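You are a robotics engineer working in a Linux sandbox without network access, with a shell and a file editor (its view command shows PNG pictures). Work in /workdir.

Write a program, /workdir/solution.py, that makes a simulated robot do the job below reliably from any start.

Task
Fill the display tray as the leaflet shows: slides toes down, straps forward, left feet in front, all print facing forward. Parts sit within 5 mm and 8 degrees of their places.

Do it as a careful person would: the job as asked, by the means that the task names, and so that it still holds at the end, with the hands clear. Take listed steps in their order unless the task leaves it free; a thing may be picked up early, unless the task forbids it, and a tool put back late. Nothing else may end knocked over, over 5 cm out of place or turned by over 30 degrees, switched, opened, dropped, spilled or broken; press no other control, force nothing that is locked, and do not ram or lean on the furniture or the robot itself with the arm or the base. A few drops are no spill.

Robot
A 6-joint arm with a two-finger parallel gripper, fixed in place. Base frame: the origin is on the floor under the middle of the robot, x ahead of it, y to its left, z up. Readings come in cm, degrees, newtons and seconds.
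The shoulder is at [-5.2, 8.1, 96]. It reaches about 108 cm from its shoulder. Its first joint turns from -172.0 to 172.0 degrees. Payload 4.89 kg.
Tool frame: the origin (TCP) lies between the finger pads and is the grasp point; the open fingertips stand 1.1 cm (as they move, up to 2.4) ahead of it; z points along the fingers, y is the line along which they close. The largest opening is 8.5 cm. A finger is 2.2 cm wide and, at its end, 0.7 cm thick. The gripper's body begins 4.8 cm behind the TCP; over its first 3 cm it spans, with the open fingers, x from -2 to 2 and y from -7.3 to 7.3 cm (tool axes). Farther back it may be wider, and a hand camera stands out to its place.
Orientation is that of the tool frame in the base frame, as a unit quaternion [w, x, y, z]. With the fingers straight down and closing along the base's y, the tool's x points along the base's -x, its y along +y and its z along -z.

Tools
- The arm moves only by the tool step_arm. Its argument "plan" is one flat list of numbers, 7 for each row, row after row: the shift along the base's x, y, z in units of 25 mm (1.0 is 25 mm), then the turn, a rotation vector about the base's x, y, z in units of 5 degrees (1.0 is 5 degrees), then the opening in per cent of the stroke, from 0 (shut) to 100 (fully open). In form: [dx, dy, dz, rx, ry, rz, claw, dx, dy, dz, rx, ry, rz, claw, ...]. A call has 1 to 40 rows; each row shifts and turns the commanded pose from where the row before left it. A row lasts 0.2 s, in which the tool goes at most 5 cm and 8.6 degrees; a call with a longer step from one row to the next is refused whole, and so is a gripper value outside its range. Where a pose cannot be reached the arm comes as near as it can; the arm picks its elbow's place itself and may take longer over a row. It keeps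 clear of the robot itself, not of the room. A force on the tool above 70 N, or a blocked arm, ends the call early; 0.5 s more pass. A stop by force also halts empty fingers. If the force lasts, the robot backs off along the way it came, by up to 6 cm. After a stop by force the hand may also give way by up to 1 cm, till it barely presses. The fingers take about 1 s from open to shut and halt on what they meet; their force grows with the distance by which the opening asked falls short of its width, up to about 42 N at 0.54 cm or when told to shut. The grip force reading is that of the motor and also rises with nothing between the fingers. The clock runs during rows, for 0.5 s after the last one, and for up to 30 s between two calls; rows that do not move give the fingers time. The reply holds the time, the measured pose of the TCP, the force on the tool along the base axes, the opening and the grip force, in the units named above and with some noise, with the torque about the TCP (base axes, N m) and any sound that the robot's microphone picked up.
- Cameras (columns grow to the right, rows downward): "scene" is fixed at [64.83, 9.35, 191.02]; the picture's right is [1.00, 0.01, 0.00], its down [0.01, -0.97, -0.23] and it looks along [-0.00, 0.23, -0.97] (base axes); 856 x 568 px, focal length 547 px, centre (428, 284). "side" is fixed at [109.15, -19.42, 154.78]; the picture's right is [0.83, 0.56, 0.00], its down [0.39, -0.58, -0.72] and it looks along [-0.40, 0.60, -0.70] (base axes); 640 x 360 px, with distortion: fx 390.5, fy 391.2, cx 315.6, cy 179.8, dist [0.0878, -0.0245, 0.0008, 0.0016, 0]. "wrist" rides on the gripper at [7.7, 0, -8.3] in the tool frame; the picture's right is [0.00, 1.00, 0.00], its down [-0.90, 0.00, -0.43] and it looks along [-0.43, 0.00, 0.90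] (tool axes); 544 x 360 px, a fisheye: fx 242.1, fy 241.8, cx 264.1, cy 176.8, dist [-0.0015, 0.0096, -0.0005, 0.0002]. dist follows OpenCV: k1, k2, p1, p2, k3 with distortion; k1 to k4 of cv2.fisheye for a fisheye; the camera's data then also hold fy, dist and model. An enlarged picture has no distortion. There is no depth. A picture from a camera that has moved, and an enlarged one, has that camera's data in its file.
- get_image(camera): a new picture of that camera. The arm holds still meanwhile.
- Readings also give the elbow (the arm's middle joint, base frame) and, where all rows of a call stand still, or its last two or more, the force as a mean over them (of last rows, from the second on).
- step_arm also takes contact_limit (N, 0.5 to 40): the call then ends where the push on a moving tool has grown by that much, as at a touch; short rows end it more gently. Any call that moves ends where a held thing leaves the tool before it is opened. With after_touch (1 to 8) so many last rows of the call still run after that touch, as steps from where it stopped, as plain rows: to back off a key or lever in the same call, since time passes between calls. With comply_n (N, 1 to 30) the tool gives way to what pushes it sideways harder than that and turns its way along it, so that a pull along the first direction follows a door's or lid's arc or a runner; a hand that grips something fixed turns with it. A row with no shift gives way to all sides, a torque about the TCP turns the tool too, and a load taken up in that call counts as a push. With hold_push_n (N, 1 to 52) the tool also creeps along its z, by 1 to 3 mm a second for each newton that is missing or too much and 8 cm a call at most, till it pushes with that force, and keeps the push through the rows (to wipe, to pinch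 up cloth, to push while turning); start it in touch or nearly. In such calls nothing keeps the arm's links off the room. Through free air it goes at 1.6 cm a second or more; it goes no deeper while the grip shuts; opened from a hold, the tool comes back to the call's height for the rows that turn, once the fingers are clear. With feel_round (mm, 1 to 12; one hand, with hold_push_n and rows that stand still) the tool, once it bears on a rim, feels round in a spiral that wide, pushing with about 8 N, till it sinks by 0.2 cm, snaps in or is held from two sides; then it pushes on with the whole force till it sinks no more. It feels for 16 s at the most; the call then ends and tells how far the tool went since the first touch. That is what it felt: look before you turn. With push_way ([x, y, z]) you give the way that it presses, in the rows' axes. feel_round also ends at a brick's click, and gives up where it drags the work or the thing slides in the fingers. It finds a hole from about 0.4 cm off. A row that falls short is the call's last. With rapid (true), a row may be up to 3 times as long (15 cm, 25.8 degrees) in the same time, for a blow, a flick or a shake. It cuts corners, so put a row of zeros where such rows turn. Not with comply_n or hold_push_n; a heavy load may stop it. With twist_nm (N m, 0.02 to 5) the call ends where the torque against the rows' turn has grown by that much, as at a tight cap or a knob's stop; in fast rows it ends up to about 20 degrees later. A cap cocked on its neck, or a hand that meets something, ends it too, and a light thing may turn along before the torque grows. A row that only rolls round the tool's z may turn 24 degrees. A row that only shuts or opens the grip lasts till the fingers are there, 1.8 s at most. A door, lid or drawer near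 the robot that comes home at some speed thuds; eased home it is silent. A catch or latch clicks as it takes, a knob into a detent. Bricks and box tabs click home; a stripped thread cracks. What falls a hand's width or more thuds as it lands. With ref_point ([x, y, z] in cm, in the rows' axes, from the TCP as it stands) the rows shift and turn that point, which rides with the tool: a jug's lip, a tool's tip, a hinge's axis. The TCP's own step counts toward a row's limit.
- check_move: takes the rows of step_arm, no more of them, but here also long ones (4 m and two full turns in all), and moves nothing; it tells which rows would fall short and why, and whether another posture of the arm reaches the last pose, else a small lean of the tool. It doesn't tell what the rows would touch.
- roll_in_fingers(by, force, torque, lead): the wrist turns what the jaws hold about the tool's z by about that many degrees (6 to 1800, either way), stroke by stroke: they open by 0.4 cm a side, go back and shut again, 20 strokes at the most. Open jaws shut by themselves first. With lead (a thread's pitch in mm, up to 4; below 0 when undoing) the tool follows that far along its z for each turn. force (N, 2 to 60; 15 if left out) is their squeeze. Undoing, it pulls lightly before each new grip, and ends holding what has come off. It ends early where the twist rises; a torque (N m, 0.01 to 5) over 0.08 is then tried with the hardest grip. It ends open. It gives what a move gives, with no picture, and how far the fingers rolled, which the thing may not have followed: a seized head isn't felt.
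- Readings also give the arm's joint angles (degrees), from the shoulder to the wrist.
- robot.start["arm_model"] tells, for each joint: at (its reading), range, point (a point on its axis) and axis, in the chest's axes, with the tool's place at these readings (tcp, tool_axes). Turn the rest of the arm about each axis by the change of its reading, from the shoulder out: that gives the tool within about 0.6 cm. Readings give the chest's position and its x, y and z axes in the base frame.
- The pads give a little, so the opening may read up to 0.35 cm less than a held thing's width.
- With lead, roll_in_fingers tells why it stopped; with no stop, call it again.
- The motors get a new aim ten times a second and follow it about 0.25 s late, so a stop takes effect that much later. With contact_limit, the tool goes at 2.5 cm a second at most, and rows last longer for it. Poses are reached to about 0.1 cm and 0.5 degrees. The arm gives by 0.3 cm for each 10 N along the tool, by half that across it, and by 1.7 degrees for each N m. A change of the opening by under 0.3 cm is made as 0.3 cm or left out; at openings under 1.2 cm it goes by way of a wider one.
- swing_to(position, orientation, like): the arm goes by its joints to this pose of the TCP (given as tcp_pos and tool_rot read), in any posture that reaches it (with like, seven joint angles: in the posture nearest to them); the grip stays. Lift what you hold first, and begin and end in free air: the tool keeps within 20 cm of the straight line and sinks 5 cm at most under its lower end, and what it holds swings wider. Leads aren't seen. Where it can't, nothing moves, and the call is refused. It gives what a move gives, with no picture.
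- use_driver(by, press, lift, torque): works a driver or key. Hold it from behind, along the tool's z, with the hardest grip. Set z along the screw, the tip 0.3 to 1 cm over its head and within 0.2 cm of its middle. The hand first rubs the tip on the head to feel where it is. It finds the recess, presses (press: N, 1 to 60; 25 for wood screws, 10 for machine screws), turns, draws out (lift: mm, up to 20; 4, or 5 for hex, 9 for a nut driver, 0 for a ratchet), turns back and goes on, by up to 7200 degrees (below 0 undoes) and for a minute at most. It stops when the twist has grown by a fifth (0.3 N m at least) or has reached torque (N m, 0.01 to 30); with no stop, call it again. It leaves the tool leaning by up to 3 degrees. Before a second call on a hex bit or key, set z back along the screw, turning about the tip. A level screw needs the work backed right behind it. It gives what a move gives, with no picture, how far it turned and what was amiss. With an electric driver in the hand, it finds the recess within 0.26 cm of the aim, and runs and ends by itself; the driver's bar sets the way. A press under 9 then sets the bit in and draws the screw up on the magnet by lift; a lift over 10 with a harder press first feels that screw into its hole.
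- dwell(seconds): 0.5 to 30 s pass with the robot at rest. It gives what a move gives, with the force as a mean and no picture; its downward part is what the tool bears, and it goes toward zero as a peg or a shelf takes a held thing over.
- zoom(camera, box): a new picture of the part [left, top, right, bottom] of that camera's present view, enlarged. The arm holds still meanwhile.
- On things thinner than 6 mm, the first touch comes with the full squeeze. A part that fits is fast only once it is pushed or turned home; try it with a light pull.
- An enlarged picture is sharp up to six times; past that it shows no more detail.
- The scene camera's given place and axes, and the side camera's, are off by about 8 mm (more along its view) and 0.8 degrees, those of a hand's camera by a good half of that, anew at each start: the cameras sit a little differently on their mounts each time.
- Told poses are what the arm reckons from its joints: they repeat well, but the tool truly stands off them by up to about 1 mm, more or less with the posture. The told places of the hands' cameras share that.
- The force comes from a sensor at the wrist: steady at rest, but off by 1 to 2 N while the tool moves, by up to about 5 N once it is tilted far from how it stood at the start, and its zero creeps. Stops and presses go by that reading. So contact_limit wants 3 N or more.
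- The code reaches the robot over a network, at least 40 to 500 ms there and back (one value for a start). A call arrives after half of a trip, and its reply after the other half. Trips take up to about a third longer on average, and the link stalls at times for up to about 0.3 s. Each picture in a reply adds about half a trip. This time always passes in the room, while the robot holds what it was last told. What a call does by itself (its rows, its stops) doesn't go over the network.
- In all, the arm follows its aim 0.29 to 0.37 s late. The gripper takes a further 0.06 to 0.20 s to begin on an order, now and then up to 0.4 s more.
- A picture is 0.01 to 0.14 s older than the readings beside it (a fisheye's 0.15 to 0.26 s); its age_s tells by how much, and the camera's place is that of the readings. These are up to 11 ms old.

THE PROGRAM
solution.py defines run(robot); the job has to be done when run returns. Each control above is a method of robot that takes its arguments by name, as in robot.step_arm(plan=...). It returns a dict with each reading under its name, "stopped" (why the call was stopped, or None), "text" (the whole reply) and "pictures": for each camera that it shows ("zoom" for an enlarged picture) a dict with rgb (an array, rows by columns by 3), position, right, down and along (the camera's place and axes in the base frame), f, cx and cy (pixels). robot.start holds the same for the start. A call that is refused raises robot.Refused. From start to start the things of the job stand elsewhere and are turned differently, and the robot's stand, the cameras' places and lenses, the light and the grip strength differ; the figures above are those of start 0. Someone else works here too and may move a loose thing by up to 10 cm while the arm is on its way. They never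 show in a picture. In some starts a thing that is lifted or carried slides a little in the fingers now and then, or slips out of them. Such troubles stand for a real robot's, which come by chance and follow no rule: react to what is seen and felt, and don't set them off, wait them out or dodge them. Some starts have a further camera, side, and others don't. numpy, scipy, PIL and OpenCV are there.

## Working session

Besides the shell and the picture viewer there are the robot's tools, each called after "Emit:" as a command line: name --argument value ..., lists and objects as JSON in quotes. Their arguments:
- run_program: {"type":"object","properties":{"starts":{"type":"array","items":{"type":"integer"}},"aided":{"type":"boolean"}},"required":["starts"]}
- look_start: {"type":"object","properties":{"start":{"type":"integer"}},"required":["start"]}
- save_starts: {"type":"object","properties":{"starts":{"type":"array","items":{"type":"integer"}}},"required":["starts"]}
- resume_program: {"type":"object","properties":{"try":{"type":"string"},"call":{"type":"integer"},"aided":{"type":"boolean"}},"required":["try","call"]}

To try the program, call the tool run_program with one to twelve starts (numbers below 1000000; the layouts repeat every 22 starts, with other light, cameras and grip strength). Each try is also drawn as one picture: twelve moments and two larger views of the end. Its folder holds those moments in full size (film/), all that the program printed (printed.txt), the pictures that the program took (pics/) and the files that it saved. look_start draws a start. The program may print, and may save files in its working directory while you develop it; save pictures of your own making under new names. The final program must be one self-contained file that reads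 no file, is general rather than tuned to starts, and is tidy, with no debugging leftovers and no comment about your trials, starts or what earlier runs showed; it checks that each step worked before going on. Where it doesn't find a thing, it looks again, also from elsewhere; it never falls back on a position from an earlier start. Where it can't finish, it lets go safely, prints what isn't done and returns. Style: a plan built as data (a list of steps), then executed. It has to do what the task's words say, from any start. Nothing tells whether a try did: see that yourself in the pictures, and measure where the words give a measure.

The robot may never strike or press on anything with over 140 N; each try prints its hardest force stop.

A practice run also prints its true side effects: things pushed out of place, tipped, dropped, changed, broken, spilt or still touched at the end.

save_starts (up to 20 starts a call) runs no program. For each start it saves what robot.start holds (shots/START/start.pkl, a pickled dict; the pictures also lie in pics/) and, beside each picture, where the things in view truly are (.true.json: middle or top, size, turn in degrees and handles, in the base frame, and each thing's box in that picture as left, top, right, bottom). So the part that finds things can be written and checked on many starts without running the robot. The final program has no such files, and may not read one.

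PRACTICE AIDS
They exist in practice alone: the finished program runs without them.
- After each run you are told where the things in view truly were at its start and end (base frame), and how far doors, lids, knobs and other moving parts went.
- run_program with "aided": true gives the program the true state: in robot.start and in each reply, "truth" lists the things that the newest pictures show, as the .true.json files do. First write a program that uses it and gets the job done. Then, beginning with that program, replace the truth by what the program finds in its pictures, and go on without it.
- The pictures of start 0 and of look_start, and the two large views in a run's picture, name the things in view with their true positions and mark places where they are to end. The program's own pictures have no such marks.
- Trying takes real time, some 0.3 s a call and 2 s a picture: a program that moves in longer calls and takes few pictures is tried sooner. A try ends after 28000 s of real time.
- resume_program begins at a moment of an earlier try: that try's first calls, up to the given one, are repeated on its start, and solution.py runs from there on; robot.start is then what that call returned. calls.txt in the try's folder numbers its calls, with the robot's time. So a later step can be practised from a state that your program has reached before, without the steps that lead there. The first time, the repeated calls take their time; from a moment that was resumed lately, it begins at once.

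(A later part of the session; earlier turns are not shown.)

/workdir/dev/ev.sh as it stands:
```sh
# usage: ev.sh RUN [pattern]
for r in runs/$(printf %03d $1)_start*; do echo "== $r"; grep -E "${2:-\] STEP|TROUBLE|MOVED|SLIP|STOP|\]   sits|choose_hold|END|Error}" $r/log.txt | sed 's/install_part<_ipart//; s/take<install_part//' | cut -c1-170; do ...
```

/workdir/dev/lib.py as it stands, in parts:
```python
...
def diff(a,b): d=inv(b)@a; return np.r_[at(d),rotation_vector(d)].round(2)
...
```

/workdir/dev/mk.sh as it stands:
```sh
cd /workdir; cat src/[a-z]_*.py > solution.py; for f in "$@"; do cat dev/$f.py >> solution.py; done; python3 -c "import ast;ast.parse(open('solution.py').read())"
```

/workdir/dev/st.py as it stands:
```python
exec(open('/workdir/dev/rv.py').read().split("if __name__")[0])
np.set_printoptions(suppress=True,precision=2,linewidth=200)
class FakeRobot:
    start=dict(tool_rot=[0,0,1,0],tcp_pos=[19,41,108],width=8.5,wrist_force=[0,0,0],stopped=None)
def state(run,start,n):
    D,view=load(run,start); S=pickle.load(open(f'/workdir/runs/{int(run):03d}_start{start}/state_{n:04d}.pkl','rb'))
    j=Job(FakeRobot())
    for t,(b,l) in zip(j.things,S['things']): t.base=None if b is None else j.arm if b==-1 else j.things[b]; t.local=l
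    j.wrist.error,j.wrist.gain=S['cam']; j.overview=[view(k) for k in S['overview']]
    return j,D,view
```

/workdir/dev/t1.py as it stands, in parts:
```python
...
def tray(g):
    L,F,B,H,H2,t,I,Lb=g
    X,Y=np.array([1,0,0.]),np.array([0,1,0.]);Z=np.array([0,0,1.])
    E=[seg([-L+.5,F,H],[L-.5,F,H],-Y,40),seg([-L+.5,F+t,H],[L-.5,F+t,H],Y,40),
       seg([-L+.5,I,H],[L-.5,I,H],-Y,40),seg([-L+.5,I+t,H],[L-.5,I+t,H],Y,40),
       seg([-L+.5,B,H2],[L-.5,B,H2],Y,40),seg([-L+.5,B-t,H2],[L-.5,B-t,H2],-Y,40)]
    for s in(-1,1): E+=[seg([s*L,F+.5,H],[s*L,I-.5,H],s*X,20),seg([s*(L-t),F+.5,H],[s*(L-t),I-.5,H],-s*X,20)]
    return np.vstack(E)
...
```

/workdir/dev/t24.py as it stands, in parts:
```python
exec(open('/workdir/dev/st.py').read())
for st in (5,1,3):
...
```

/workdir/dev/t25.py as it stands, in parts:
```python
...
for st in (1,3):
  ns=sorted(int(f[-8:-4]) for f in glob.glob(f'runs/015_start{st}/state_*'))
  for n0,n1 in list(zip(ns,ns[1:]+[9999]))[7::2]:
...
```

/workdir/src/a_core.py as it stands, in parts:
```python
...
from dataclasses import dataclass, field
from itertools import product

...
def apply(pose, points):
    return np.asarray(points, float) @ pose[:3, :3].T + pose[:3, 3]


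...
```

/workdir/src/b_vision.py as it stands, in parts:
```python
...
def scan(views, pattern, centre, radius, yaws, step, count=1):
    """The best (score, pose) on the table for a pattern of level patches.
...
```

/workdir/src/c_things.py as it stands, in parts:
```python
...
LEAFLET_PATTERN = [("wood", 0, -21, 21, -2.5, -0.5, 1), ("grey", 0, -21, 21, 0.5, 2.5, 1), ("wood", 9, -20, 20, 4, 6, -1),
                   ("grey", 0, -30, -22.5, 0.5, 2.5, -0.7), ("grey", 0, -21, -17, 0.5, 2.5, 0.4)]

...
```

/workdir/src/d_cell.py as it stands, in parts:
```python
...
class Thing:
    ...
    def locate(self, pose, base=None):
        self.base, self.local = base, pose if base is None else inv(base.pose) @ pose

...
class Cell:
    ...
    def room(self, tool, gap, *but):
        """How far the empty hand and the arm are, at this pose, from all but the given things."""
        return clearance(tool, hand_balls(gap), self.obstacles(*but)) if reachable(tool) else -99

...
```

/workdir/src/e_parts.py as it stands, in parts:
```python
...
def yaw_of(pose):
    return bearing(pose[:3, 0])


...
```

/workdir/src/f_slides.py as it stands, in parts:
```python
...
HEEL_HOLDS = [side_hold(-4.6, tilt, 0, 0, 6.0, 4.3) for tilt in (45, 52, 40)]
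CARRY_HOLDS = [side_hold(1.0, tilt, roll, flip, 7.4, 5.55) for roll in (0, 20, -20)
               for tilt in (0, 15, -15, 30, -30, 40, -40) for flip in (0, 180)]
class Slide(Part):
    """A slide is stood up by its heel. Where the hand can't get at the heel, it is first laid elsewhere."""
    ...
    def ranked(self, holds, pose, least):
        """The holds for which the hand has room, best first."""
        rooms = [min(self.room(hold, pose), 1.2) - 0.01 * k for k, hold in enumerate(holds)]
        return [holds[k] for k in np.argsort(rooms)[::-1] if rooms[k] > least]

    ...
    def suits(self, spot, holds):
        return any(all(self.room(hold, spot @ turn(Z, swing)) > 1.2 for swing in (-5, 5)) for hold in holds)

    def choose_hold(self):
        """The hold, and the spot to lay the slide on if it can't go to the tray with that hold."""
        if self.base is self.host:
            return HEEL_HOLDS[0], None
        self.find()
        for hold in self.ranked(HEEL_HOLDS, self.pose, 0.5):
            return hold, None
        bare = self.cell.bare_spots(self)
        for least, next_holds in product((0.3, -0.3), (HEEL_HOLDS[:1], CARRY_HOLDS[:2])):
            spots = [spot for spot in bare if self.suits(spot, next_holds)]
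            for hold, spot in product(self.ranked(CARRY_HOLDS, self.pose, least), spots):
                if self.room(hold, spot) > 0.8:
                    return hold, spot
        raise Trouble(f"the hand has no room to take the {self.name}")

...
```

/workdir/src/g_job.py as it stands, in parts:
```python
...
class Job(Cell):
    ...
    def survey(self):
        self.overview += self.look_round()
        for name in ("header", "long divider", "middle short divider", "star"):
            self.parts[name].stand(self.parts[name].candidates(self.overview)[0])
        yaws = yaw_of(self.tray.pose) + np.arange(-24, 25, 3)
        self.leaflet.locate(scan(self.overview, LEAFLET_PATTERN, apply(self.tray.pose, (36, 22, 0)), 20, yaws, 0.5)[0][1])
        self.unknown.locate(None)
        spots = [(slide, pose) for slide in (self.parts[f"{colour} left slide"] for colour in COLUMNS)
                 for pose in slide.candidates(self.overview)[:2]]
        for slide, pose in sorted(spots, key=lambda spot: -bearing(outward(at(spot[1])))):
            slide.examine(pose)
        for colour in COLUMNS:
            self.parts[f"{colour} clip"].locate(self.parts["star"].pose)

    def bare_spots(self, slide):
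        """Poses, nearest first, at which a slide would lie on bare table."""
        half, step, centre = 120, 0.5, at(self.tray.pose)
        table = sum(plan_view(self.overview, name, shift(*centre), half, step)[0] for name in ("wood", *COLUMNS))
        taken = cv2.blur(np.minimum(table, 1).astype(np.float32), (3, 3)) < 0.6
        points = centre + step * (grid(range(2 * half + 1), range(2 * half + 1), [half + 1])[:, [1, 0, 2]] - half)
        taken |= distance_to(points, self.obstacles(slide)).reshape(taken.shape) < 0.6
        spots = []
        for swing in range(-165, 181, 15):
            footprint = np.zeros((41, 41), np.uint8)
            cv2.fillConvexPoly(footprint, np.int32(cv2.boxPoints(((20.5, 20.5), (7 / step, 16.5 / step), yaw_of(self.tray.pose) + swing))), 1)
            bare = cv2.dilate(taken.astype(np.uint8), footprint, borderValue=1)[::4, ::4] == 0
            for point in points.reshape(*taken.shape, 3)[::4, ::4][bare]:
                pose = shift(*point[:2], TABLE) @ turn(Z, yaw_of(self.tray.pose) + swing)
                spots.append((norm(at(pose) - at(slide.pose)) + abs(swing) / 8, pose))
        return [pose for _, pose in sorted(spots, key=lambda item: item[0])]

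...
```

```bash
cd /workdir && python3 - <<'E'
f='src/c_things.py'; s=open(f).read()
s=s.replace('''("grey", 0, -21, -17, 0.5, 2.5, 0.4)]''','''("grey", 0, -21, -17, 0.5, 2.5, 0.4),
                   ("blue", 9, -20, 20, 4, 12, 2)]''')
open(f,'w').write(s)
f='src/g_job.py'; s=open(f).read()
s=s.replace("(36, 22, 0)), 20,","(36, 20, 0)), 14,")
open(f,'w').write(s)
f='dev/st.py'; s=open(f).read()
s=s.replace("zip(j.things,S['things'])","zip([t for t in j.things if t is not j.leaflet or int(run)>15],S['things'])").replace("j.things[b]","[t for t in j.things if t is not j.leaflet or int(run)>15][b]")
open(f,'w').write(s)
E
cat > dev/t26.py <<'E'
exec(open('/workdir/dev/st.py').read())
Slide.find=lambda s:None
for st in (5,1,3):
  ns=sorted(int(f[-8:-4]) for f in glob.glob(f'runs/015_start{st}/state_*'))
  for n in ns[4:12:2]+ns[5:6]:
    j,D,view=state(15,st,n)
    j.leaflet.locate(scan(j.overview, LEAFLET_PATTERN, apply(j.tray.pose, (36, 20, 0)), 14, yaw_of(j.tray.pose) + np.arange(-24, 25, 3), 0.5)[0][1])
    for s in j.parts.values():
        if isinstance(s,Slide) and s.base is None and (s.foot=='right' or n>=ns[min(8,len(ns)-1)] and len(ns)>8):
            t=time.time()
            try:
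                h,p=s.choose_hold()
                print(st,n,s.name[:10],'heel' if p is None else f'carry {CARRY_HOLDS.index(h)} room {s.room(h,s.pose):.1f} {diff(p,j.tray.pose)[[0,1,5]]} ready {s.suits(p,HEEL_HOLDS[:1])}',round(time.time()-t,1))
            except Trouble as e: print(st,n,e,round(time.time()-t,1))
E
python3 dev/t26.py
```

```text
5 136 pink right carry 13 room 1.2 [43.56 11.05 60.  ] ready True 3.5
5 136 green righ carry 1 room 4.4 [-25.75  10.64   0.  ] ready True 4.5
5 136 orange rig carry 37 room 1.2 [43.56 11.05 60.  ] ready True 2.5
5 136 purple rig heel 0.0
5 160 pink right carry 13 room 1.2 [43.55 11.12 60.  ] ready True 3.3
5 160 green righ carry 1 room 4.4 [-25.76  10.6    0.  ] ready True 5.6
5 160 orange rig carry 9 room 0.7 [43.55 11.12 60.  ] ready True 4.1
1 136 pink right carry 28 room 1.5 [ 41.21 -17.37  75.  ] ready True 3.4
1 136 green righ carry 3 room 2.1 [-21.47  15.84 -15.  ] ready True 4.8
1 136 the hand has no room to take the orange right slide 8.8
1 136 purple rig heel 0.0
1 221 green righ carry 3 room 2.1 [-21.49  15.82 -15.  ] ready True 6.1
1 221 orange rig carry 14 room 3.0 [23.21  6.74 -0.  ] ready True 5.6
1 294 pink left  carry 1 room 1.7 [-24.94 -10.86 -15.  ] ready True 9.4
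1 294 green left heel 0.0
1 294 orange lef carry 0 room 10.4 [-36.23   8.44  -0.  ] ready True 14.5
1 294 purple lef heel 0.0
1 355 pink left  carry 1 room 1.7 [-24.94 -10.86 -15.  ] ready True 8.6
1 355 orange lef carry 0 room 10.4 [-37.75   7.13  -0.  ] ready True 12.0
1 184 pink right carry 28 room 1.5 [ 41.2  -17.39  75.  ] ready True 3.7
1 184 green righ carry 3 room 2.1 [-21.46  15.86 -15.  ] ready True 5.5
1 184 the hand has no room to take the orange right slide 15.1
3 134 pink right carry 0 room 3.4 [35.25  5.08  0.  ] ready True 3.4
3 134 green righ heel 0.0
3 134 orange rig carry 5 room 2.0 [-33.46 -20.6   60.  ] ready True 2.1
3 134 purple rig heel 0.0
3 183 pink right carry 0 room 3.4 [33.86  3.63 -0.  ] ready True 6.1
3 183 orange rig carry 5 room 2.0 [-29.26 -19.08  -0.  ] ready True 4.6
3 258 pink left  heel 0.0
3 258 green left carry 0 room 2.5 [ 21.64 -17.88  -0.  ] ready True 7.5
3 258 orange lef carry 0 room 11.1 [-39.52  -3.76  -0.  ] ready True 11.1
3 258 purple lef heel 0.0
3 306 green left carry 0 room 3.5 [ 24.33 -12.16  -0.  ] ready True 12.2
3 306 orange lef carry 0 room 11.8 [-39.52  -3.76  -0.  ] ready True 15.7
3 158 pink right carry 0 room 3.4 [33.87  3.62  0.  ] ready True 6.5
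3 158 orange rig carry 5 room 2.0 [-33.47 -20.59  60.  ] ready True 3.6
3 158 purple rig heel 0.0
```

```bash
cd /workdir && python3 - <<'E'
def sub(f,a,b):
    s=open(f).read(); assert a in s,(f,a); open(f,'w').write(s.replace(a,b,1))
sub('src/f_slides.py','''            spots = [spot for spot in bare if self.suits(spot, next_holds)]
            for hold, spot in product(self.ranked(CARRY_HOLDS, self.pose, least), spots):
                if self.room(hold, spot) > 0.8:
                    return hold, spot
''','''            suits = cache(lambda k: self.suits(bare[k], next_holds))
            for hold, k in product(self.ranked(CARRY_HOLDS, self.pose, least), range(len(bare))):
                if suits(k) and self.room(hold, bare[k]) > 0.8:
                    return hold, bare[k]
''')
sub('src/a_core.py','from itertools','from functools import cache\nfrom itertools')
sub('src/g_job.py','''        taken = cv2.blur(np.minimum(table, 1).astype(np.float32), (3, 3)) < 0.6
''','''        taken = cv2.erode(cv2.blur(np.minimum(table, 1).astype(np.float32), (4, 4)), np.ones((4, 4))) < 0.55
''')
E
python3 dev/t26.py | awk '{print}' | head -24; sh dev/mk.sh wrap
```

```text
5 136 pink right carry 13 room 1.2 [ 42.86 -15.84  90.  ] ready True 2.1
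5 136 green righ carry 1 room 4.4 [-25.75  10.64   0.  ] ready True 0.8
5 136 orange rig carry 37 room 1.2 [ 42.86 -15.84  90.  ] ready True 1.1
5 136 purple rig heel 0.0
5 160 pink right carry 13 room 1.2 [ 42.89 -15.77  90.  ] ready True 2.1
5 160 green righ carry 1 room 4.4 [-25.76  10.6    0.  ] ready True 0.8
5 160 orange rig carry 9 room 0.7 [ 42.89 -15.77  90.  ] ready True 0.9
1 136 pink right carry 28 room 1.5 [ 41.21 -17.37  75.  ] ready True 1.5
1 136 green righ carry 3 room 2.1 [-22.99  14.54 -15.  ] ready True 0.8
1 136 the hand has no room to take the orange right slide 1.1
1 136 purple rig heel 0.0
1 221 green righ carry 3 room 2.1 [-23.    14.52 -15.  ] ready True 1.0
1 221 orange rig carry 14 room 3.0 [23.21  6.74 -0.  ] ready True 0.8
1 294 pink left  carry 1 room 1.7 [-24.94 -10.86 -15.  ] ready True 0.9
1 294 green left heel 0.0
1 294 orange lef carry 0 room 10.4 [-36.23   8.44  -0.  ] ready True 0.7
1 294 purple lef heel 0.0
1 355 pink left  carry 1 room 1.7 [-24.94 -10.86 -15.  ] ready True 0.9
1 355 orange lef carry 0 room 10.4 [-37.75   7.13  -0.  ] ready True 0.7
1 184 pink right carry 28 room 1.5 [ 41.2  -17.39  75.  ] ready True 1.2
1 184 green righ carry 3 room 2.1 [-22.98  14.56 -15.  ] ready True 0.7
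1 184 the hand has no room to take the orange right slide 0.9
3 134 pink right carry 0 room 3.4 [35.25  5.08  0.  ] ready True 0.7
3 134 green righ heel 0.0
```

Emit:
run_program --starts '[5,6,7,15,0,2]' --aided true

```text
start 5: the program ran to its end; ended at 1288 s after 552 calls; force stops 0; side effects: none; picture: runs/016_start5/film.png
truly, at the start (base frame, cm): display tray middle [47.7, 54.5, 79.6], turned -47.0 degrees; long divider middle [39.9, 46.5, 79.2], turned -51.0 degrees; short divider middle [74.1, 25.0, 79.2], turned 18.0 degrees; short divider middle [75.2, 21.7, 79.2], turned 18.0 degrees; short divider middle [76.3, 18.4, 79.2], turned 18.0 degrees; pink left-foot toddler slide middle [26.1, 60.7, 76.4], turned -44.0 degrees; pink right-foot toddler slide middle [73.4, 37.7, 76.4], turned 134.0 degrees; pink size clip middle [35.5, 41.6, 77.1], turned -44.0 degrees; green left-foot toddler slide middle [54.4, 31.8, 76.4], turned -49.0 degrees; green right-foot toddler slide middle [38.6, 80.9, 76.4], turned -36.0 degrees; green size clip middle [27.6, 49.3, 77.1], turned -44.0 degrees; orange left-foot toddler slide middle [17.6, 78.5, 76.4], turned 139.0 degrees; orange right-foot toddler slide middle [65.9, 44.0, 76.4], turned -48.0 degrees; orange size clip middle [39.4, 37.8, 77.1], turned -44.0 degrees; purple left-foot toddler slide middle [60.8, 25.2, 76.4], turned 140.0 degrees; purple right-foot toddler slide middle [18.6, 64.5, 76.4], turned -47.0 degrees
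truly, at the end (base frame, cm): display tray middle [48.0, 54.8, 79.6], turned -46.0 degrees; long divider middle [47.8, 54.5, 79.1], turned -46.0 degrees; short divider middle [43.1, 59.4, 79.1], turned 44.0 degrees; short divider middle [47.7, 54.5, 79.1], turned 42.0 degrees; short divider middle [52.5, 49.5, 79.1], turned 44.0 degrees; pink left-foot toddler slide middle [38.8, 60.1, 81.9], turned 133.0 degrees; pink right-foot toddler slide middle [42.9, 63.9, 81.9], turned 133.0 degrees; pink size clip middle [36.7, 58.1, 83.0], turned -46.0 degrees; green left-foot toddler slide middle [43.4, 55.2, 81.9], turned 133.0 degrees; green right-foot toddler slide middle [47.8, 58.8, 81.9], turned 134.0 degrees; green size clip middle [41.4, 53.2, 83.0], turned -46.0 degrees; orange left-foot toddler slide middle [48.1, 50.3, 81.9], turned 134.0 degrees; orange right-foot toddler slide middle [51.8, 53.9, 82.0], turned 134.0 degrees; orange size clip middle [46.1, 48.1, 83.0], turned -47.0 degrees; purple left-foot toddler slide middle [52.8, 45.3, 81.9], turned 133.0 degrees; purple right-foot toddler slide middle [56.7, 49.0, 81.9], turned 134.0 degrees
The tray is filled.

start 6: the program ran to its end; ended at 1457 s after 670 calls; force stops 0; side effects: none; picture: runs/016_start6/film.png
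truly, at the start (base frame, cm): display tray middle [57.3, 70.8, 79.6], turned -51.0 degrees; long divider middle [46.6, 60.2, 79.2], turned -49.0 degrees; short divider middle [75.1, 33.6, 79.2], turned 24.0 degrees; short divider middle [76.5, 30.4, 79.2], turned 24.0 degrees; short divider middle [77.9, 27.2, 79.2], turned 24.0 degrees; pink left-foot toddler slide middle [34.2, 74.6, 76.4], turned -45.0 degrees; pink right-foot toddler slide middle [82.7, 49.9, 76.4], turned 130.0 degrees; pink size clip middle [43.0, 53.6, 77.1], turned -45.0 degrees; green left-foot toddler slide middle [61.5, 45.9, 76.4], turned -49.0 degrees; green right-foot toddler slide middle [42.5, 93.8, 76.4], turned -62.0 degrees; green size clip middle [35.3, 61.4, 77.1], turned -45.0 degrees; orange left-foot toddler slide middle [20.9, 90.1, 76.4], turned 118.0 degrees; orange right-foot toddler slide middle [75.5, 57.4, 76.4], turned -26.0 degrees; orange size clip middle [46.9, 49.7, 77.1], turned -45.0 degrees; purple left-foot toddler slide middle [66.3, 38.7, 76.4], turned 137.0 degrees; purple right-foot toddler slide middle [27.3, 80.9, 76.4], turned -45.0 degrees
truly, at the end (base frame, cm): display tray middle [53.8, 66.0, 79.6], turned -50.0 degrees; long divider middle [53.5, 65.8, 79.1], turned -50.0 degrees; short divider middle [49.2, 71.0, 79.1], turned 40.0 degrees; short divider middle [53.5, 65.8, 79.1], turned 40.0 degrees; short divider middle [57.8, 60.6, 79.1], turned 40.0 degrees; pink left-foot toddler slide middle [45.0, 72.0, 81.9], turned 130.0 degrees; pink right-foot toddler slide middle [49.2, 75.4, 81.9], turned 129.0 degrees; pink size clip middle [42.8, 69.8, 83.0], turned -50.0 degrees; green left-foot toddler slide middle [49.4, 66.6, 81.9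], turned 131.0 degrees; green right-foot toddler slide middle [53.6, 70.0, 81.9], turned 129.0 degrees; green size clip middle [47.2, 64.5, 83.0], turned -50.0 degrees; orange left-foot toddler slide middle [53.6, 61.4, 81.9], turned 131.0 degrees; orange right-foot toddler slide middle [57.7, 64.9, 81.9], turned 129.0 degrees; orange size clip middle [51.6, 59.3, 83.0], turned -51.0 degrees; purple left-foot toddler slide middle [57.9, 56.2, 81.9], turned 129.0 degrees; purple right-foot toddler slide middle [62.2, 59.5, 81.9], turned 129.0 degrees
Stopped: star: the star is not to be found. Not done: star.

start 7: the program ran to its end; ended at 573 s after 344 calls; force stops 0; side effects: none; picture: runs/016_start7/film.png
truly, at the start (base frame, cm): display tray middle [64.5, 63.9, 79.6], turned -48.0 degrees; long divider middle [55.8, 55.0, 79.2], turned -56.0 degrees; short divider middle [83.1, 27.5, 79.2], turned 44.0 degrees; short divider middle [85.5, 25.0, 79.2], turned 44.0 degrees; short divider middle [88.0, 22.5, 79.2], turned 44.0 degrees; pink left-foot toddler slide middle [38.2, 65.7, 76.4], turned -44.0 degrees; pink right-foot toddler slide middle [90.7, 41.9, 76.4], turned 116.0 degrees; pink size clip middle [48.9, 50.0, 77.1], turned -48.0 degrees; green left-foot toddler slide middle [67.7, 40.0, 76.4], turned -47.0 degrees; green right-foot toddler slide middle [54.1, 90.6, 76.4], turned -22.0 degrees; green size clip middle [41.6, 58.2, 77.1], turned -48.0 degrees; orange left-foot toddler slide middle [37.9, 93.0, 76.4], turned 159.0 degrees; orange right-foot toddler slide middle [81.4, 50.9, 76.4], turned -47.0 degrees; orange size clip middle [52.6, 45.9, 77.1], turned -48.0 degrees; purple left-foot toddler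 slide middle [74.6, 30.2, 76.4], turned 144.0 degrees; purple right-foot toddler slide middle [35.7, 75.8, 76.4], turned -44.0 degrees
truly, at the end (base frame, cm): display tray middle [64.5, 63.9, 79.6], turned -48.0 degrees; long divider middle [53.3, 52.3, 77.6], turned -48.0 degrees; short divider middle [83.1, 27.5, 79.2], turned 44.0 degrees; short divider middle [85.5, 25.0, 79.2], turned 44.0 degrees; short divider middle [88.0, 22.5, 79.2], turned 44.0 degrees; pink left-foot toddler slide middle [38.2, 65.7, 76.4], turned -44.0 degrees; pink right-foot toddler slide middle [90.7, 41.9, 76.4], turned 116.0 degrees; pink size clip middle [48.9, 50.0, 77.1], turned -48.0 degrees; green left-foot toddler slide middle [67.7, 40.0, 76.4], turned -47.0 degrees; green right-foot toddler slide middle [54.1, 90.6, 76.4], turned -22.0 degrees; green size clip middle [41.6, 58.2, 77.1], turned -48.0 degrees; orange left-foot toddler slide middle [37.9, 93.0, 76.4], turned 159.0 degrees; orange right-foot toddler slide middle [81.4, 50.9, 76.4], turned -47.0 degrees; orange size clip middle [52.6, 45.9, 77.1], turned -48.0 degrees; purple left-foot toddler slide middle [74.6, 30.2, 76.4], turned 144.0 degrees; purple right-foot toddler slide middle [35.7, 75.8, 76.4], turned -44.0 degrees
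Stopped: long divider: the long divider is not to be found. Not done: long divider, tray within reach, short dividers, right feet in the back row, left feet in the front row, size clips, header, star.

start 15: the program ran to its end; ended at 1275 s after 639 calls; force stops 0; side effects: none; picture: runs/016_start15/film.png
truly, at the start (base frame, cm): display tray middle [65.1, 62.0, 79.6], turned -44.0 degrees; long divider middle [55.0, 56.2, 79.2], turned -39.0 degrees; short divider middle [84.1, 30.5, 79.2], turned 33.0 degrees; short divider middle [86.0, 27.6, 79.2], turned 33.0 degrees; short divider middle [87.9, 24.7, 79.2], turned 33.0 degrees; pink left-foot toddler slide middle [40.0, 67.5, 76.4], turned -42.0 degrees; pink right-foot toddler slide middle [89.9, 47.6, 76.4], turned 125.0 degrees; pink size clip middle [48.3, 47.9, 77.1], turned -45.0 degrees; green left-foot toddler slide middle [69.2, 39.8, 76.4], turned -48.0 degrees; green right-foot toddler slide middle [45.7, 85.9, 76.4], turned -36.0 degrees; green size clip middle [40.5, 55.6, 77.1], turned -45.0 degrees; orange left-foot toddler slide middle [28.5, 83.4, 76.4], turned 149.0 degrees; orange right-foot toddler slide middle [81.3, 51.6, 76.4], turned -43.0 degrees; orange size clip middle [52.3, 44.1, 77.1], turned -45.0 degrees; purple left-foot toddler slide middle [73.4, 31.9, 76.4], turned 134.0 degrees; purple right-foot toddler slide middle [33.0, 71.9, 76.4], turned -45.0 degrees
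truly, at the end (base frame, cm): display tray middle [60.6, 58.9, 79.6], turned -45.0 degrees; long divider middle [60.4, 58.6, 79.1], turned -45.0 degrees; short divider middle [55.6, 63.5, 79.1], turned 45.0 degrees; short divider middle [60.4, 58.6, 79.1], turned 45.0 degrees; short divider middle [65.2, 53.8, 79.1], turned 45.0 degrees; pink left-foot toddler slide middle [51.5, 63.8, 81.9], turned 137.0 degrees; pink right-foot toddler slide middle [55.3, 67.9, 81.9], turned 135.0 degrees; pink size clip middle [49.2, 61.9, 83.0], turned -45.0 degrees; green left-foot toddler slide middle [56.0, 59.3, 81.9], turned 135.0 degrees; green right-foot toddler slide middle [60.1, 63.0, 81.9], turned 132.0 degrees; green size clip middle [53.9, 57.3, 83.0], turned -45.0 degrees; orange left-foot toddler slide middle [60.9, 54.5, 81.9], turned 135.0 degrees; orange right-foot toddler slide middle [64.9, 58.3, 81.9], turned 135.0 degrees; orange size clip middle [58.7, 52.5, 83.0], turned -45.0 degrees; purple left-foot toddler slide middle [65.7, 49.5, 81.9], turned 136.0 degrees; purple right-foot toddler slide middle [69.5, 53.2, 81.9], turned 135.0 degrees
The tray is filled.

start 0: the program ran to its end; ended at 1637 s after 729 calls; force stops 0; side effects: none; picture: runs/016_start0/film.png
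truly, at the start (base frame, cm): display tray middle [60.0, 50.8, 79.6], turned -43.0 degrees; long divider middle [50.3, 44.6, 79.2], turned -38.0 degrees; short divider middle [83.5, 18.4, 79.2], turned 31.0 degrees; short divider middle [85.3, 15.4, 79.2], turned 31.0 degrees; short divider middle [87.1, 12.4, 79.2], turned 31.0 degrees; pink left-foot toddler slide middle [36.2, 56.3, 76.4], turned -45.0 degrees; pink right-foot toddler slide middle [91.7, 37.1, 76.4], turned 102.0 degrees; pink size clip middle [45.1, 38.8, 77.1], turned -45.0 degrees; green left-foot toddler slide middle [65.6, 27.8, 76.4], turned -46.0 degrees; green right-foot toddler slide middle [47.6, 83.7, 76.4], turned -33.0 degrees; green size clip middle [37.3, 46.7, 77.1], turned -45.0 degrees; orange left-foot toddler slide middle [32.3, 85.0, 76.4], turned 142.0 degrees; orange right-foot toddler slide middle [77.4, 40.0, 76.4], turned -50.0 degrees; orange size clip middle [48.9, 34.9, 77.1], turned -45.0 degrees; purple left-foot toddler slide middle [76.1, 25.1, 76.4], turned 134.0 degrees; purple right-foot toddler slide middle [30.3, 63.4, 76.4], turned -50.0 degrees
truly, at the end (base frame, cm): display tray middle [60.2, 51.0, 79.6], turned -43.0 degrees; long divider middle [60.0, 50.7, 79.1], turned -43.0 degrees; short divider middle [55.0, 55.3, 79.1], turned 47.0 degrees; short divider middle [60.0, 50.7, 79.1], turned 47.0 degrees; short divider middle [65.0, 46.0, 79.1], turned 47.0 degrees; pink left-foot toddler slide middle [50.7, 55.8, 81.9], turned 138.0 degrees; pink right-foot toddler slide middle [54.5, 59.8, 81.9], turned 137.0 degrees; pink size clip middle [48.6, 53.7, 83.0], turned -43.0 degrees; green left-foot toddler slide middle [55.6, 51.3, 81.9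], turned 137.0 degrees; green right-foot toddler slide middle [59.5, 55.0, 81.9], turned 137.0 degrees; green size clip middle [53.6, 49.0, 83.0], turned -43.0 degrees; orange left-foot toddler slide middle [60.4, 46.4, 81.9], turned 137.0 degrees; orange right-foot toddler slide middle [64.5, 50.4, 81.9], turned 136.0 degrees; orange size clip middle [58.5, 44.3, 83.0], turned -43.0 degrees; purple left-foot toddler slide middle [65.4, 41.7, 81.9], turned 137.0 degrees; purple right-foot toddler slide middle [69.3, 45.4, 81.9], turned 137.0 degrees
Stopped: star: the star is not to be found. Not done: star.

start 2: the program ran to its end; ended at 167 s after 86 calls; force stops 0; side effects: show cross0 is still touched; picture: runs/016_start2/film.png
truly, at the start (base frame, cm): display tray middle [46.4, 65.9, 79.6], turned -41.0 degrees; long divider middle [37.2, 57.6, 79.2], turned -46.0 degrees; short divider middle [76.1, 38.2, 79.2], turned 52.0 degrees; short divider middle [78.9, 36.0, 79.2], turned 52.0 degrees; short divider middle [81.7, 33.9, 79.2], turned 52.0 degrees; pink left-foot toddler slide middle [22.2, 71.9, 76.4], turned -50.0 degrees; pink right-foot toddler slide middle [74.3, 49.3, 76.4], turned 127.0 degrees; pink size clip middle [31.6, 53.2, 77.1], turned -50.0 degrees; green left-foot toddler slide middle [51.4, 44.0, 76.4], turned -45.0 degrees; green right-foot toddler slide middle [32.2, 88.7, 76.4], turned -68.0 degrees; green size clip middle [24.6, 61.6, 77.1], turned -50.0 degrees; orange left-foot toddler slide middle [19.0, 96.3, 76.4], turned 113.0 degrees; orange right-foot toddler slide middle [64.5, 56.7, 76.4], turned -42.0 degrees; orange size clip middle [35.2, 49.0, 77.1], turned -50.0 degrees; purple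 left-foot toddler slide middle [60.9, 36.8, 76.4], turned 128.0 degrees; purple right-foot toddler slide middle [16.3, 78.3, 76.4], turned -45.0 degrees
truly, at the end (base frame, cm): display tray middle [43.6, 65.8, 79.6], turned -40.0 degrees; long divider middle [43.4, 65.5, 79.1], turned -40.0 degrees; short divider middle [38.3, 70.0, 90.6], turned 50.0 degrees; short divider middle [78.9, 36.0, 79.2], turned 52.0 degrees; short divider middle [81.7, 33.9, 79.2], turned 52.0 degrees; pink left-foot toddler slide middle [22.2, 71.9, 76.4], turned -50.0 degrees; pink right-foot toddler slide middle [74.3, 49.3, 76.4], turned 127.0 degrees; pink size clip middle [31.6, 53.2, 77.1], turned -50.0 degrees; green left-foot toddler slide middle [51.4, 44.0, 76.4], turned -45.0 degrees; green right-foot toddler slide middle [32.2, 88.7, 76.4], turned -68.0 degrees; green size clip middle [24.6, 61.6, 77.1], turned -50.0 degrees; orange left-foot toddler slide middle [19.0, 96.3, 76.4], turned 113.0 degrees; orange right-foot toddler slide middle [64.5, 56.7, 76.4], turned -42.0 degrees; orange size clip middle [35.2, 49.0, 77.1], turned -50.0 degrees; purple left-foot toddler slide middle [60.9, 36.8, 76.4], turned 128.0 degrees; purple right-foot toddler slide middle [16.3, 78.3, 76.4], turned -45.0 degrees
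solution.py:1503: RuntimeWarning: invalid value encountered in arccos
  rel=np.r_[apply(inv(j.arm.pose),v[:3]),v[4]-np.degrees(np.arccos(H.pose[2,2]))]
spot - half), *(spot + half))])
  File "solution.py", line 1519, in f
    if n=='zoom': _ST['tr']=r.get('truth'); _truth(r.get('truth'))
                                            ~~~~~~^^^^^^^^^^^^^^^^
  File "solution.py", line 1505, in _truth
    _ST['rel']=(H,rel); _p('   held',nm[:12],'centre err',apply(inv(H.pose),v[:3])-(H.bounds.max((0,1))+H.bounds.min((0,1)))/2,'tilt err',round(rel[3]))
                                                                                                                                          ~~~~~^^^^^^^^
ValueError: cannot convert float NaN to integer
```

```bash
cd /workdir; sed -i 's/np.arccos(H.pose\[2,2\])/np.arccos(np.clip(H.pose[2,2],-1,1))/' dev/wrap.py; sh dev/ev.sh 16 "TROUBLE|MOVED|SLIP|STOP row  [^t]|STOP [^r]|sits.*False|END|Error"; cat runs/016_start7/log.txt | sed -n '/STEP long/,$p' | cut -c1-200 | head -50
```

```text
== runs/016_start0
[573 1227s]   sits  star False err [0. 0. 0. 0. 0. 0.] true None []
[603 1308s] TROUBLE ('the star is not to be found',) find<take
[635 1397s] TROUBLE ('the star is not to be found',) find<take
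[665 1473s] TROUBLE ('the star is not to be found',) find<take
[695 1551s] TROUBLE ('the star is not to be found',) find<take
[725 1628s] TROUBLE ('the star is not to be found',) find<take
[728 1635s] TROUBLE ('star: the star is not to be found',) 
[729 1637s] END cpu 66
== runs/016_start15
[71 128s]    MOVED display tray [ 60.4  58.7  79.6 -45.    0. ] from [ 65.1  62.   79.6 -44.    0. ]
[71 128s]    MOVED long divider [ 60.1  58.5  79.1 -45.    0. ] from [ 64.7  61.6  79.1 -44.    0. ]
[257 526s]    MOVED orange right-f [ 91.9  44.8  76.4 -49.    0. ] from [ 86.1  51.3  76.4 -44.    0. ]
[257 526s] TROUBLE ('the orange right slide has moved',) 
[309 637s]    STOP row  8: the held thing left the tool; the commanded pose is now the me [-1.3, 0.7, 0.4] w 0.0
[309 637s] TROUBLE ('the arm did not get through (stopped in row 8: the held thing left the tool; the commanded pose is now the measured one)',) go<travel
[349 723s] TROUBLE ('the arm did not get through (None)',) go<travel
[639 1275s] END cpu 53
== runs/016_start2
[27 58s]    MOVED display tray [ 43.4  65.7  79.6 -40.    0. ] from [ 46.4  65.9  79.6 -41.    0. ]
[45 90s] TROUBLE ('the place of the long divider has moved',) align<feed
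ValueError: cannot convert float NaN to integer
[86 167s] END cpu 12
== runs/016_start5
[135 303s]    MOVED purple right-f [ 21.9  70.1  76.4 -37.    0. ] from [ 18.6  64.5  76.4 -47.    0. ]
[135 303s] TROUBLE ('the purple right slide has moved',) 
[262 634s]   sits  orange right slide False err [-0.09 -0.35  0.4   1.51 -2.   -0.96] true [3.48 2.23 7.9 ] (179, 90)
[552 1288s] END cpu 39
== runs/016_start6
[69 138s]    MOVED display tray [ 53.6  65.8  79.6 -50.    0. ] from [ 57.3  70.8  79.6 -51.    0. ]
[69 138s]    MOVED long divider [ 53.3  65.6  79.1 -50.    0. ] from [ 57.1  70.6  79.1 -51.    0. ]
[543 1180s]   sits  star False err [-0.  0.  0. -0.  0. -0.] true None []
[569 1235s] TROUBLE ('the star is not to be found',) find<take
[598 1298s] TROUBLE ('the star is not to be found',) find<take
[627 1363s] TROUBLE ('the star is not to be found',) find<take
[635 1382s] TROUBLE ('the arm did not get through (None)',) go<travel
[666 1447s] TROUBLE ('the star is not to be found',) find<take
[669 1454s] TROUBLE ('star: the star is not to be found',) 
[670 1457s] END cpu 54
== runs/016_start7
[44 81s]    STOP row  7: the held thing left the tool; the commanded pose is now the me [0.1, -0.3, -0.1] w 0.0
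[44 81s] TROUBLE ('the arm did not get through (stopped in row 7: the held thing left the tool; the commanded pose is now the measured one)',) go<travel
[48 87s]    MOVED long divider [ 53.3  52.3  77.6 -48.   76. ] from [ 55.8  55.   79.2 -56.    0. ]
[104 177s] TROUBLE ('the long divider is not to be found',) find<take
[163 270s] TROUBLE ('the long divider is not to be found',) find<take
[222 367s] TROUBLE ('the long divider is not to be found',) find<take
[281 469s] TROUBLE ('the long divider is not to be found',) find<take
[340 566s] TROUBLE ('the long divider is not to be found',) find<take
[343 571s] TROUBLE ('long divider: the long divider is not to be found',) 
[344 573s] END cpu 59
[33 60s] STEP long divider
[37 66s]   scan examine<find line [(0.7, [55.7, 55.1], -56)]
[37 66s]   fit examine<find [17, 18] [ 0.12  0.02  0.    0.    0.   -0.06] 0.95
[39 70s]   fit take<install_part [19] [ 0.   -0.02  0.    0.    0.   -0.05] 0.96
[40 74s]   lower take<install_part left 0.15 F [0.03 0.02 0.09] w 2.48
[42 77s]   grip take<install_part 0.0 -> 0.28
[44 81s]    STOP row  7: the held thing left the tool; the commanded pose is now the me [0.1, -0.3, -0.1] w 0.0
[44 81s] TROUBLE ('the arm did not get through (stopped in row 7: the held thing left the tool; the commanded pose is now the measured one)',) go<travel
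[45 82s]   grip recover<install_part 0.0 -> 0.0
[48 87s]    MOVED long divider [ 53.3  52.3  77.6 -48.   76. ] from [ 55.8  55.   79.2 -56.    0. ]
[48 87s]   fit track<find [20] [ 0.02  0.03  0.    0.    0.   -0.01] 0.68
[48 87s]   fit track<find [20] [ 0.   -0.01  0.    0.    0.   -0.03] 0.71
[48 87s]   fit track<find [20] [-0.02 -0.04  0.    0.    0.   -0.02] 0.71
[52 92s]   scan examine<find line [(0.01, [61.8, 58.9], -54)]
[52 92s]   fit examine<find [21, 22] [0.39 0.11 0.   0.   0.   0.7 ] 0.11
[56 98s]   scan candidates<find line [(0.29, [44.6, 45.0], 135), (0.27, [46.8, 42.8], 135), (0.23, [49.0, 40.6], 135)]
[60 104s]   scan examine<find line [(0.29, [45.3, 45.2], -45)]
[60 104s]   fit examine<find [25, 26] [ 0.05  0.    0.    0.    0.   -0.01] 0.52
[64 111s]   scan examine<find line [(0.25, [47.8, 42.6], -45)]
[64 111s]   fit examine<find [27, 28] [-0.07  0.01  0.    0.    0.    0.02] 0.51
[68 117s]   scan examine<find line [(0.29, [48.6, 41.9], -45)]
[68 117s]   fit examine<find [29, 30] [-0.09  0.01  0.    0.    0.   -0.05] 0.51
[74 125s]   scan candidates<find line [(0.38, [26.1, 67.8], 135), (0.37, [23.9, 70.0], 135), (0.27, [28.6, 65.2], 134)]
[78 132s]   scan examine<find line [(0.39, [24.5, 67.2], -45)]
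[78 132s]   fit examine<find [34, 35] [ 0.01 -0.08  0.    0.    0.   -0.09] 0.43
[82 139s]   scan examine<find line [(0.4, [23.9, 67.8], -45)]
[82 139s]   fit examine<find [36, 37] [ 0.05 -0.03  0.    0.    0.   -0.03] 0.44
[86 145s]   scan examine<find line [(0.38, [27.0, 64.8], -46)]
[86 145s]   fit examine<find [38, 39] [-0.07 -0.07  0.    0.    0.    0.44] 0.41
[92 157s]   scan candidates<find line [(0.56, [51.8, 44.3], 132), (0.45, [53.9, 42.0], 132), (0.45, [42.1, 49.4], 135)]
[96 165s]   scan examine<find line [(0.24, [51.0, 45.7], -49)]
[96 165s]   fit examine<find [43, 44] [ 0.18 -0.2   0.    0.    0.    0.39] 0.28
[100 171s]   scan examine<find line [(0.16, [53.6, 42.7], -50)]
[100 171s]   fit examine<find [45, 46] [ 0.05 -0.11  0.    0.    0.    1.4 ] 0.24
[104 177s]   scan examine<find line [(0.25, [41.9, 49.1], -45)]
[104 177s]   fit examine<find [47, 48] [-0.01 -0.07  0.    0.    0.    0.07] 0.46
[104 177s] TROUBLE ('the long divider is not to be found',) find<take
[107 181s]   fit track<find [49] [ 0.03  0.06  0.    0.    0.   -0.01] 0.72
[107 181s]   fit track<find [49] [0.02 0.01 0.   0.   0.   0.05] 0.7
[107 181s]   fit track<find [49] [-0.02 -0.05  0.    0.    0.    0.06] 0.7
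[111 186s]   scan examine<find line [(0.01, [61.7, 58.9], -54)]
[111 186s]   fit examine<find [50, 51] [0.14 0.1  0.   0.   0.   0.4 ] 0.11
[115 191s]   scan candidates<find line [(0.29, [44.6, 45.0], 135), (0.27, [46.8, 42.8], 135), (0.24, [46.5, 47.9], 131)]
[119 198s]   scan examine<find line [(0.25, [45.3, 45.1], -45)]
[119 198s]   fit examine<find [54, 55] [-0.03  0.02  0.    0.    0.    0.02] 0.5
[123 204s]   scan examine<find line [(0.24, [47.8, 42.6], -45)]
[123 204s]   fit examine<find [56, 57] [ 0.25 -0.01  0.    0.    0.    0.02] 0.5
[127 210s]   scan examine<find line [(0.27, [47.7, 48.9], -48)]
[127 210s]   fit examine<find [58, 59] [ 0.01 -0.16  0.    0.    0.    1.14] 0.22
[133 218s]   scan candidates<find line [(0.39, [26.0, 67.9], 135), (0.38, [23.8, 70.1], 135), (0.28, [28.4, 65.4], 134)]
```

View /workdir/runs/016_start7/film.png

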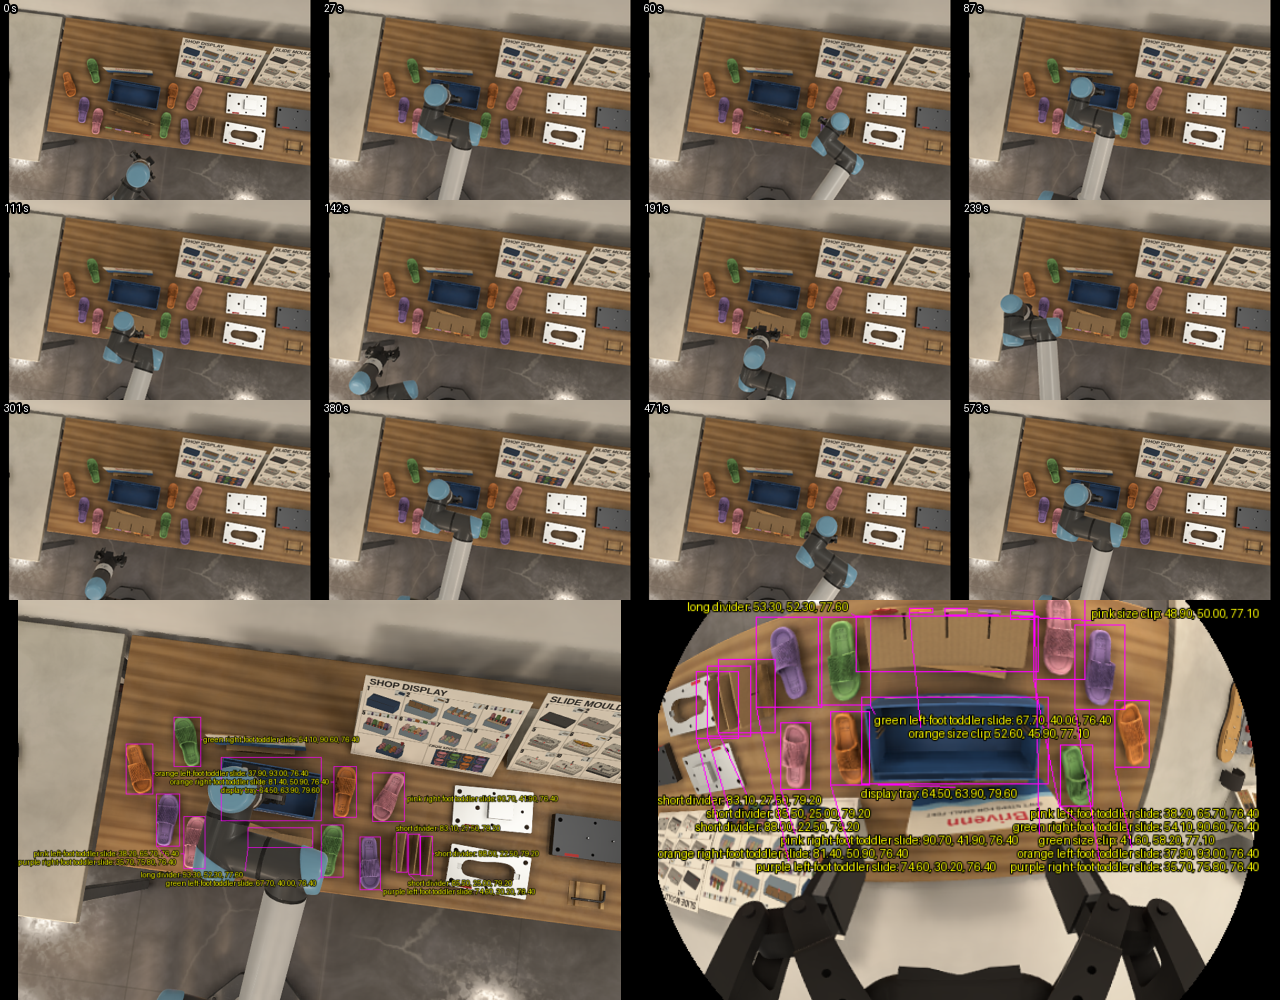

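```bash
cd /workdir && sed -n '/^\[29[0-9] /,/^\[35[0-9] /p' runs/016_start15/log.txt | grep -v "fit track" | cut -c1-190 | head -70; sed -n '40,46p' runs/016_start7/calls.txt | cut -c1-400;  sed -n '306,311p' runs/016_start15/calls.txt | cut -c1-300
```

```text
[291 600s]   fit take<install_part [91] [-0.01  0.05  0.    0.    0.   -0.13] 0.42
[292 604s]   lower take<install_part left 0.22 F [-0.23  0.45  0.45] w 7.45
[293 606s]   grip take<install_part 0.0 -> 3.39
[295 607s]    held pink left-fo centre err [-0.02  0.14 -0.06] tilt err 1
[295 607s]   fit sight<take [92] [-0.16 -0.09  0.01 -3.71 -0.11 -0.83] 0.86
[297 610s]    held pink left-fo centre err [ 0.09  0.02 -0.06] tilt err 4
[297 610s]   fit sight<put [93] [-0.08 -0.01  0.01 -0.03 -0.07 -0.18] 0.86
[298 613s]   lower put<install_part left 0.18 F [-0.01  0.06  0.86] w 3.36
[299 615s]   grip let_go<put 7.4 -> 7.39
[302 620s]   scan examine<find pink [(0.91, [39.0, 69.2], 120)]
[302 620s]   fit examine<find [94] [-0.07 -0.02  0.    0.    0.    0.47] 0.16
[302 620s]   fit examine<find [94] [-0.1  -0.54  0.    0.    0.    1.96] 0.51
[302 620s]   fit examine<find [94] [-0.    0.    0.    0.    0.   -0.01] 0.51
[302 620s]   choose_hold take<install_part heel 0
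[304 627s]   fit take<install_part [95] [ 0.13 -0.13  0.    0.    0.   -0.06] 0.51
[305 631s]   lower take<install_part left 0.12 F [-0.05  0.25  0.91] w 6.0
[306 633s]   grip take<install_part 0.0 -> 2.61
[308 634s]    held pink left-fo centre err [0.11 0.36 0.05] tilt err 1
[308 634s]   fit sight<take [96] [ 0.22  0.21  0.01  0.95  0.18 -2.42] 0.99
[309 637s]    STOP row  8: the held thing left the tool; the commanded pose is now the me [-1.3, 0.7, 0.4] w 0.0
[309 637s] TROUBLE ('the arm did not get through (stopped in row 8: the held thing left the tool; the commanded pose is now the measured one)',) go<travel
[310 638s]   grip recover<install_part 0.0 -> 0.0
[315 649s]   scan examine<find pink [(0.16, [35.6, 66.0], 70)]
[315 649s]   fit examine<find [98] [-0.52  1.49  0.    0.    0.    0.66] 0.1
[315 649s]   fit examine<find [98] [-0.18 -0.87  0.    0.    0.   -0.84] 0.08
[319 654s]   scan candidates<find pink [(0.9, [25.7, 67.3], 90), (0.78, [70.1, 79.9], 132), (0.63, [28.8, 67.4], 84)]
[321 657s]   scan examine<find pink [(0.92, [26.3, 67.3], 90)]
[321 657s]   fit examine<find [101] [-0.29  0.06  0.    0.    0.    3.07] 0.23
[321 657s]   fit examine<find [101] [-0.14 -0.65  0.    0.    0.    2.51] 0.47
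[321 657s]   fit examine<find [101] [-0.    0.    0.    0.    0.   -0.01] 0.47
[321 657s]   choose_hold take<install_part heel 0
[323 663s]   fit take<install_part [102] [ 0.15 -0.05  0.    0.    0.   -0.23] 0.52
[324 667s]   lower take<install_part left 0.15 F [-0.1  -0.41  0.76] w 6.03
[325 669s]   grip take<install_part 0.0 -> 2.61
[327 670s]    held pink left-fo centre err [0.14 0.38 0.05] tilt err 1
[327 670s]   fit sight<take [103] [ 0.19  0.22  0.01  1.53  0.28 -0.7 ] 0.98
[329 678s]    held pink left-fo centre err [-0.07  0.24 -0.11] tilt err 1
[329 678s]   fit sight<align [104] [ 0.04  0.07  0.   -0.22  0.03 -0.11] 0.79
[334 691s]   lower feed<put left 0.25 F [-0.32  0.24  0.87] w 2.55
[335 692s]   grip let_go<put 5.8 -> 5.8
[340 701s]   fit measure<sits [105, 106] [-0.14 -0.01  0.04  3.27  0.96  1.38] 0.38
[340 701s]   sits install_part<_ipart pink left slide True err [-0.14 -0.01  0.04  3.27  0.96  1.38] true [-9.89 -2.89  7.9 ] (182, 90)
[340 701s] STEP orange left slide
[342 706s]   scan examine<find orange [(0.98, [28.5, 83.4], 150)]
[342 706s]   fit examine<find [107] [-0.07  0.03  0.    0.    0.   -1.98] 0.46
[342 706s]   fit examine<find [107] [0.08 0.02 0.   0.   0.   2.31] 0.21
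[342 706s]   fit examine<find [107] [-0.03 -0.02  0.    0.    0.    0.42] 0.48
[342 706s]   choose_hold take<install_part carry 0 room 13.5 to [-39.55  -6.01   0.  ]
[344 709s]   fit take<install_part [108] [ 0.06 -0.05  0.    0.    0.   -0.86] 0.42
[345 713s]   lower take<install_part left 0.19 F [0.09 0.14 0.68] w 7.39
[346 715s]   grip take<install_part 0.0 -> 3.39
[348 717s]    held orange left- centre err [-0.96 -0.17 -0.54] tilt err 1
[348 717s]   fit sight<take [109] [-0.02 -0.13 -0.   -1.38 -0.11 -0.69] 0.8
[349 723s] TROUBLE ('the arm did not get through (None)',) go<travel
[350 724s]   grip recover<install_part 0.0 -> 3.36
40 73.9 s step_arm
41 75.2 s step_arm
42 77.2 s step_arm
43 78.6 s step_arm
44 80.7 s step_arm
45 82.0 s step_arm
46 83.6 s step_arm
306 632.9 s step_arm
307 634.5 s step_arm
308 634.6 s zoom
309 636.7 s step_arm
310 638.0 s step_arm
311 639.5 s step_arm
```

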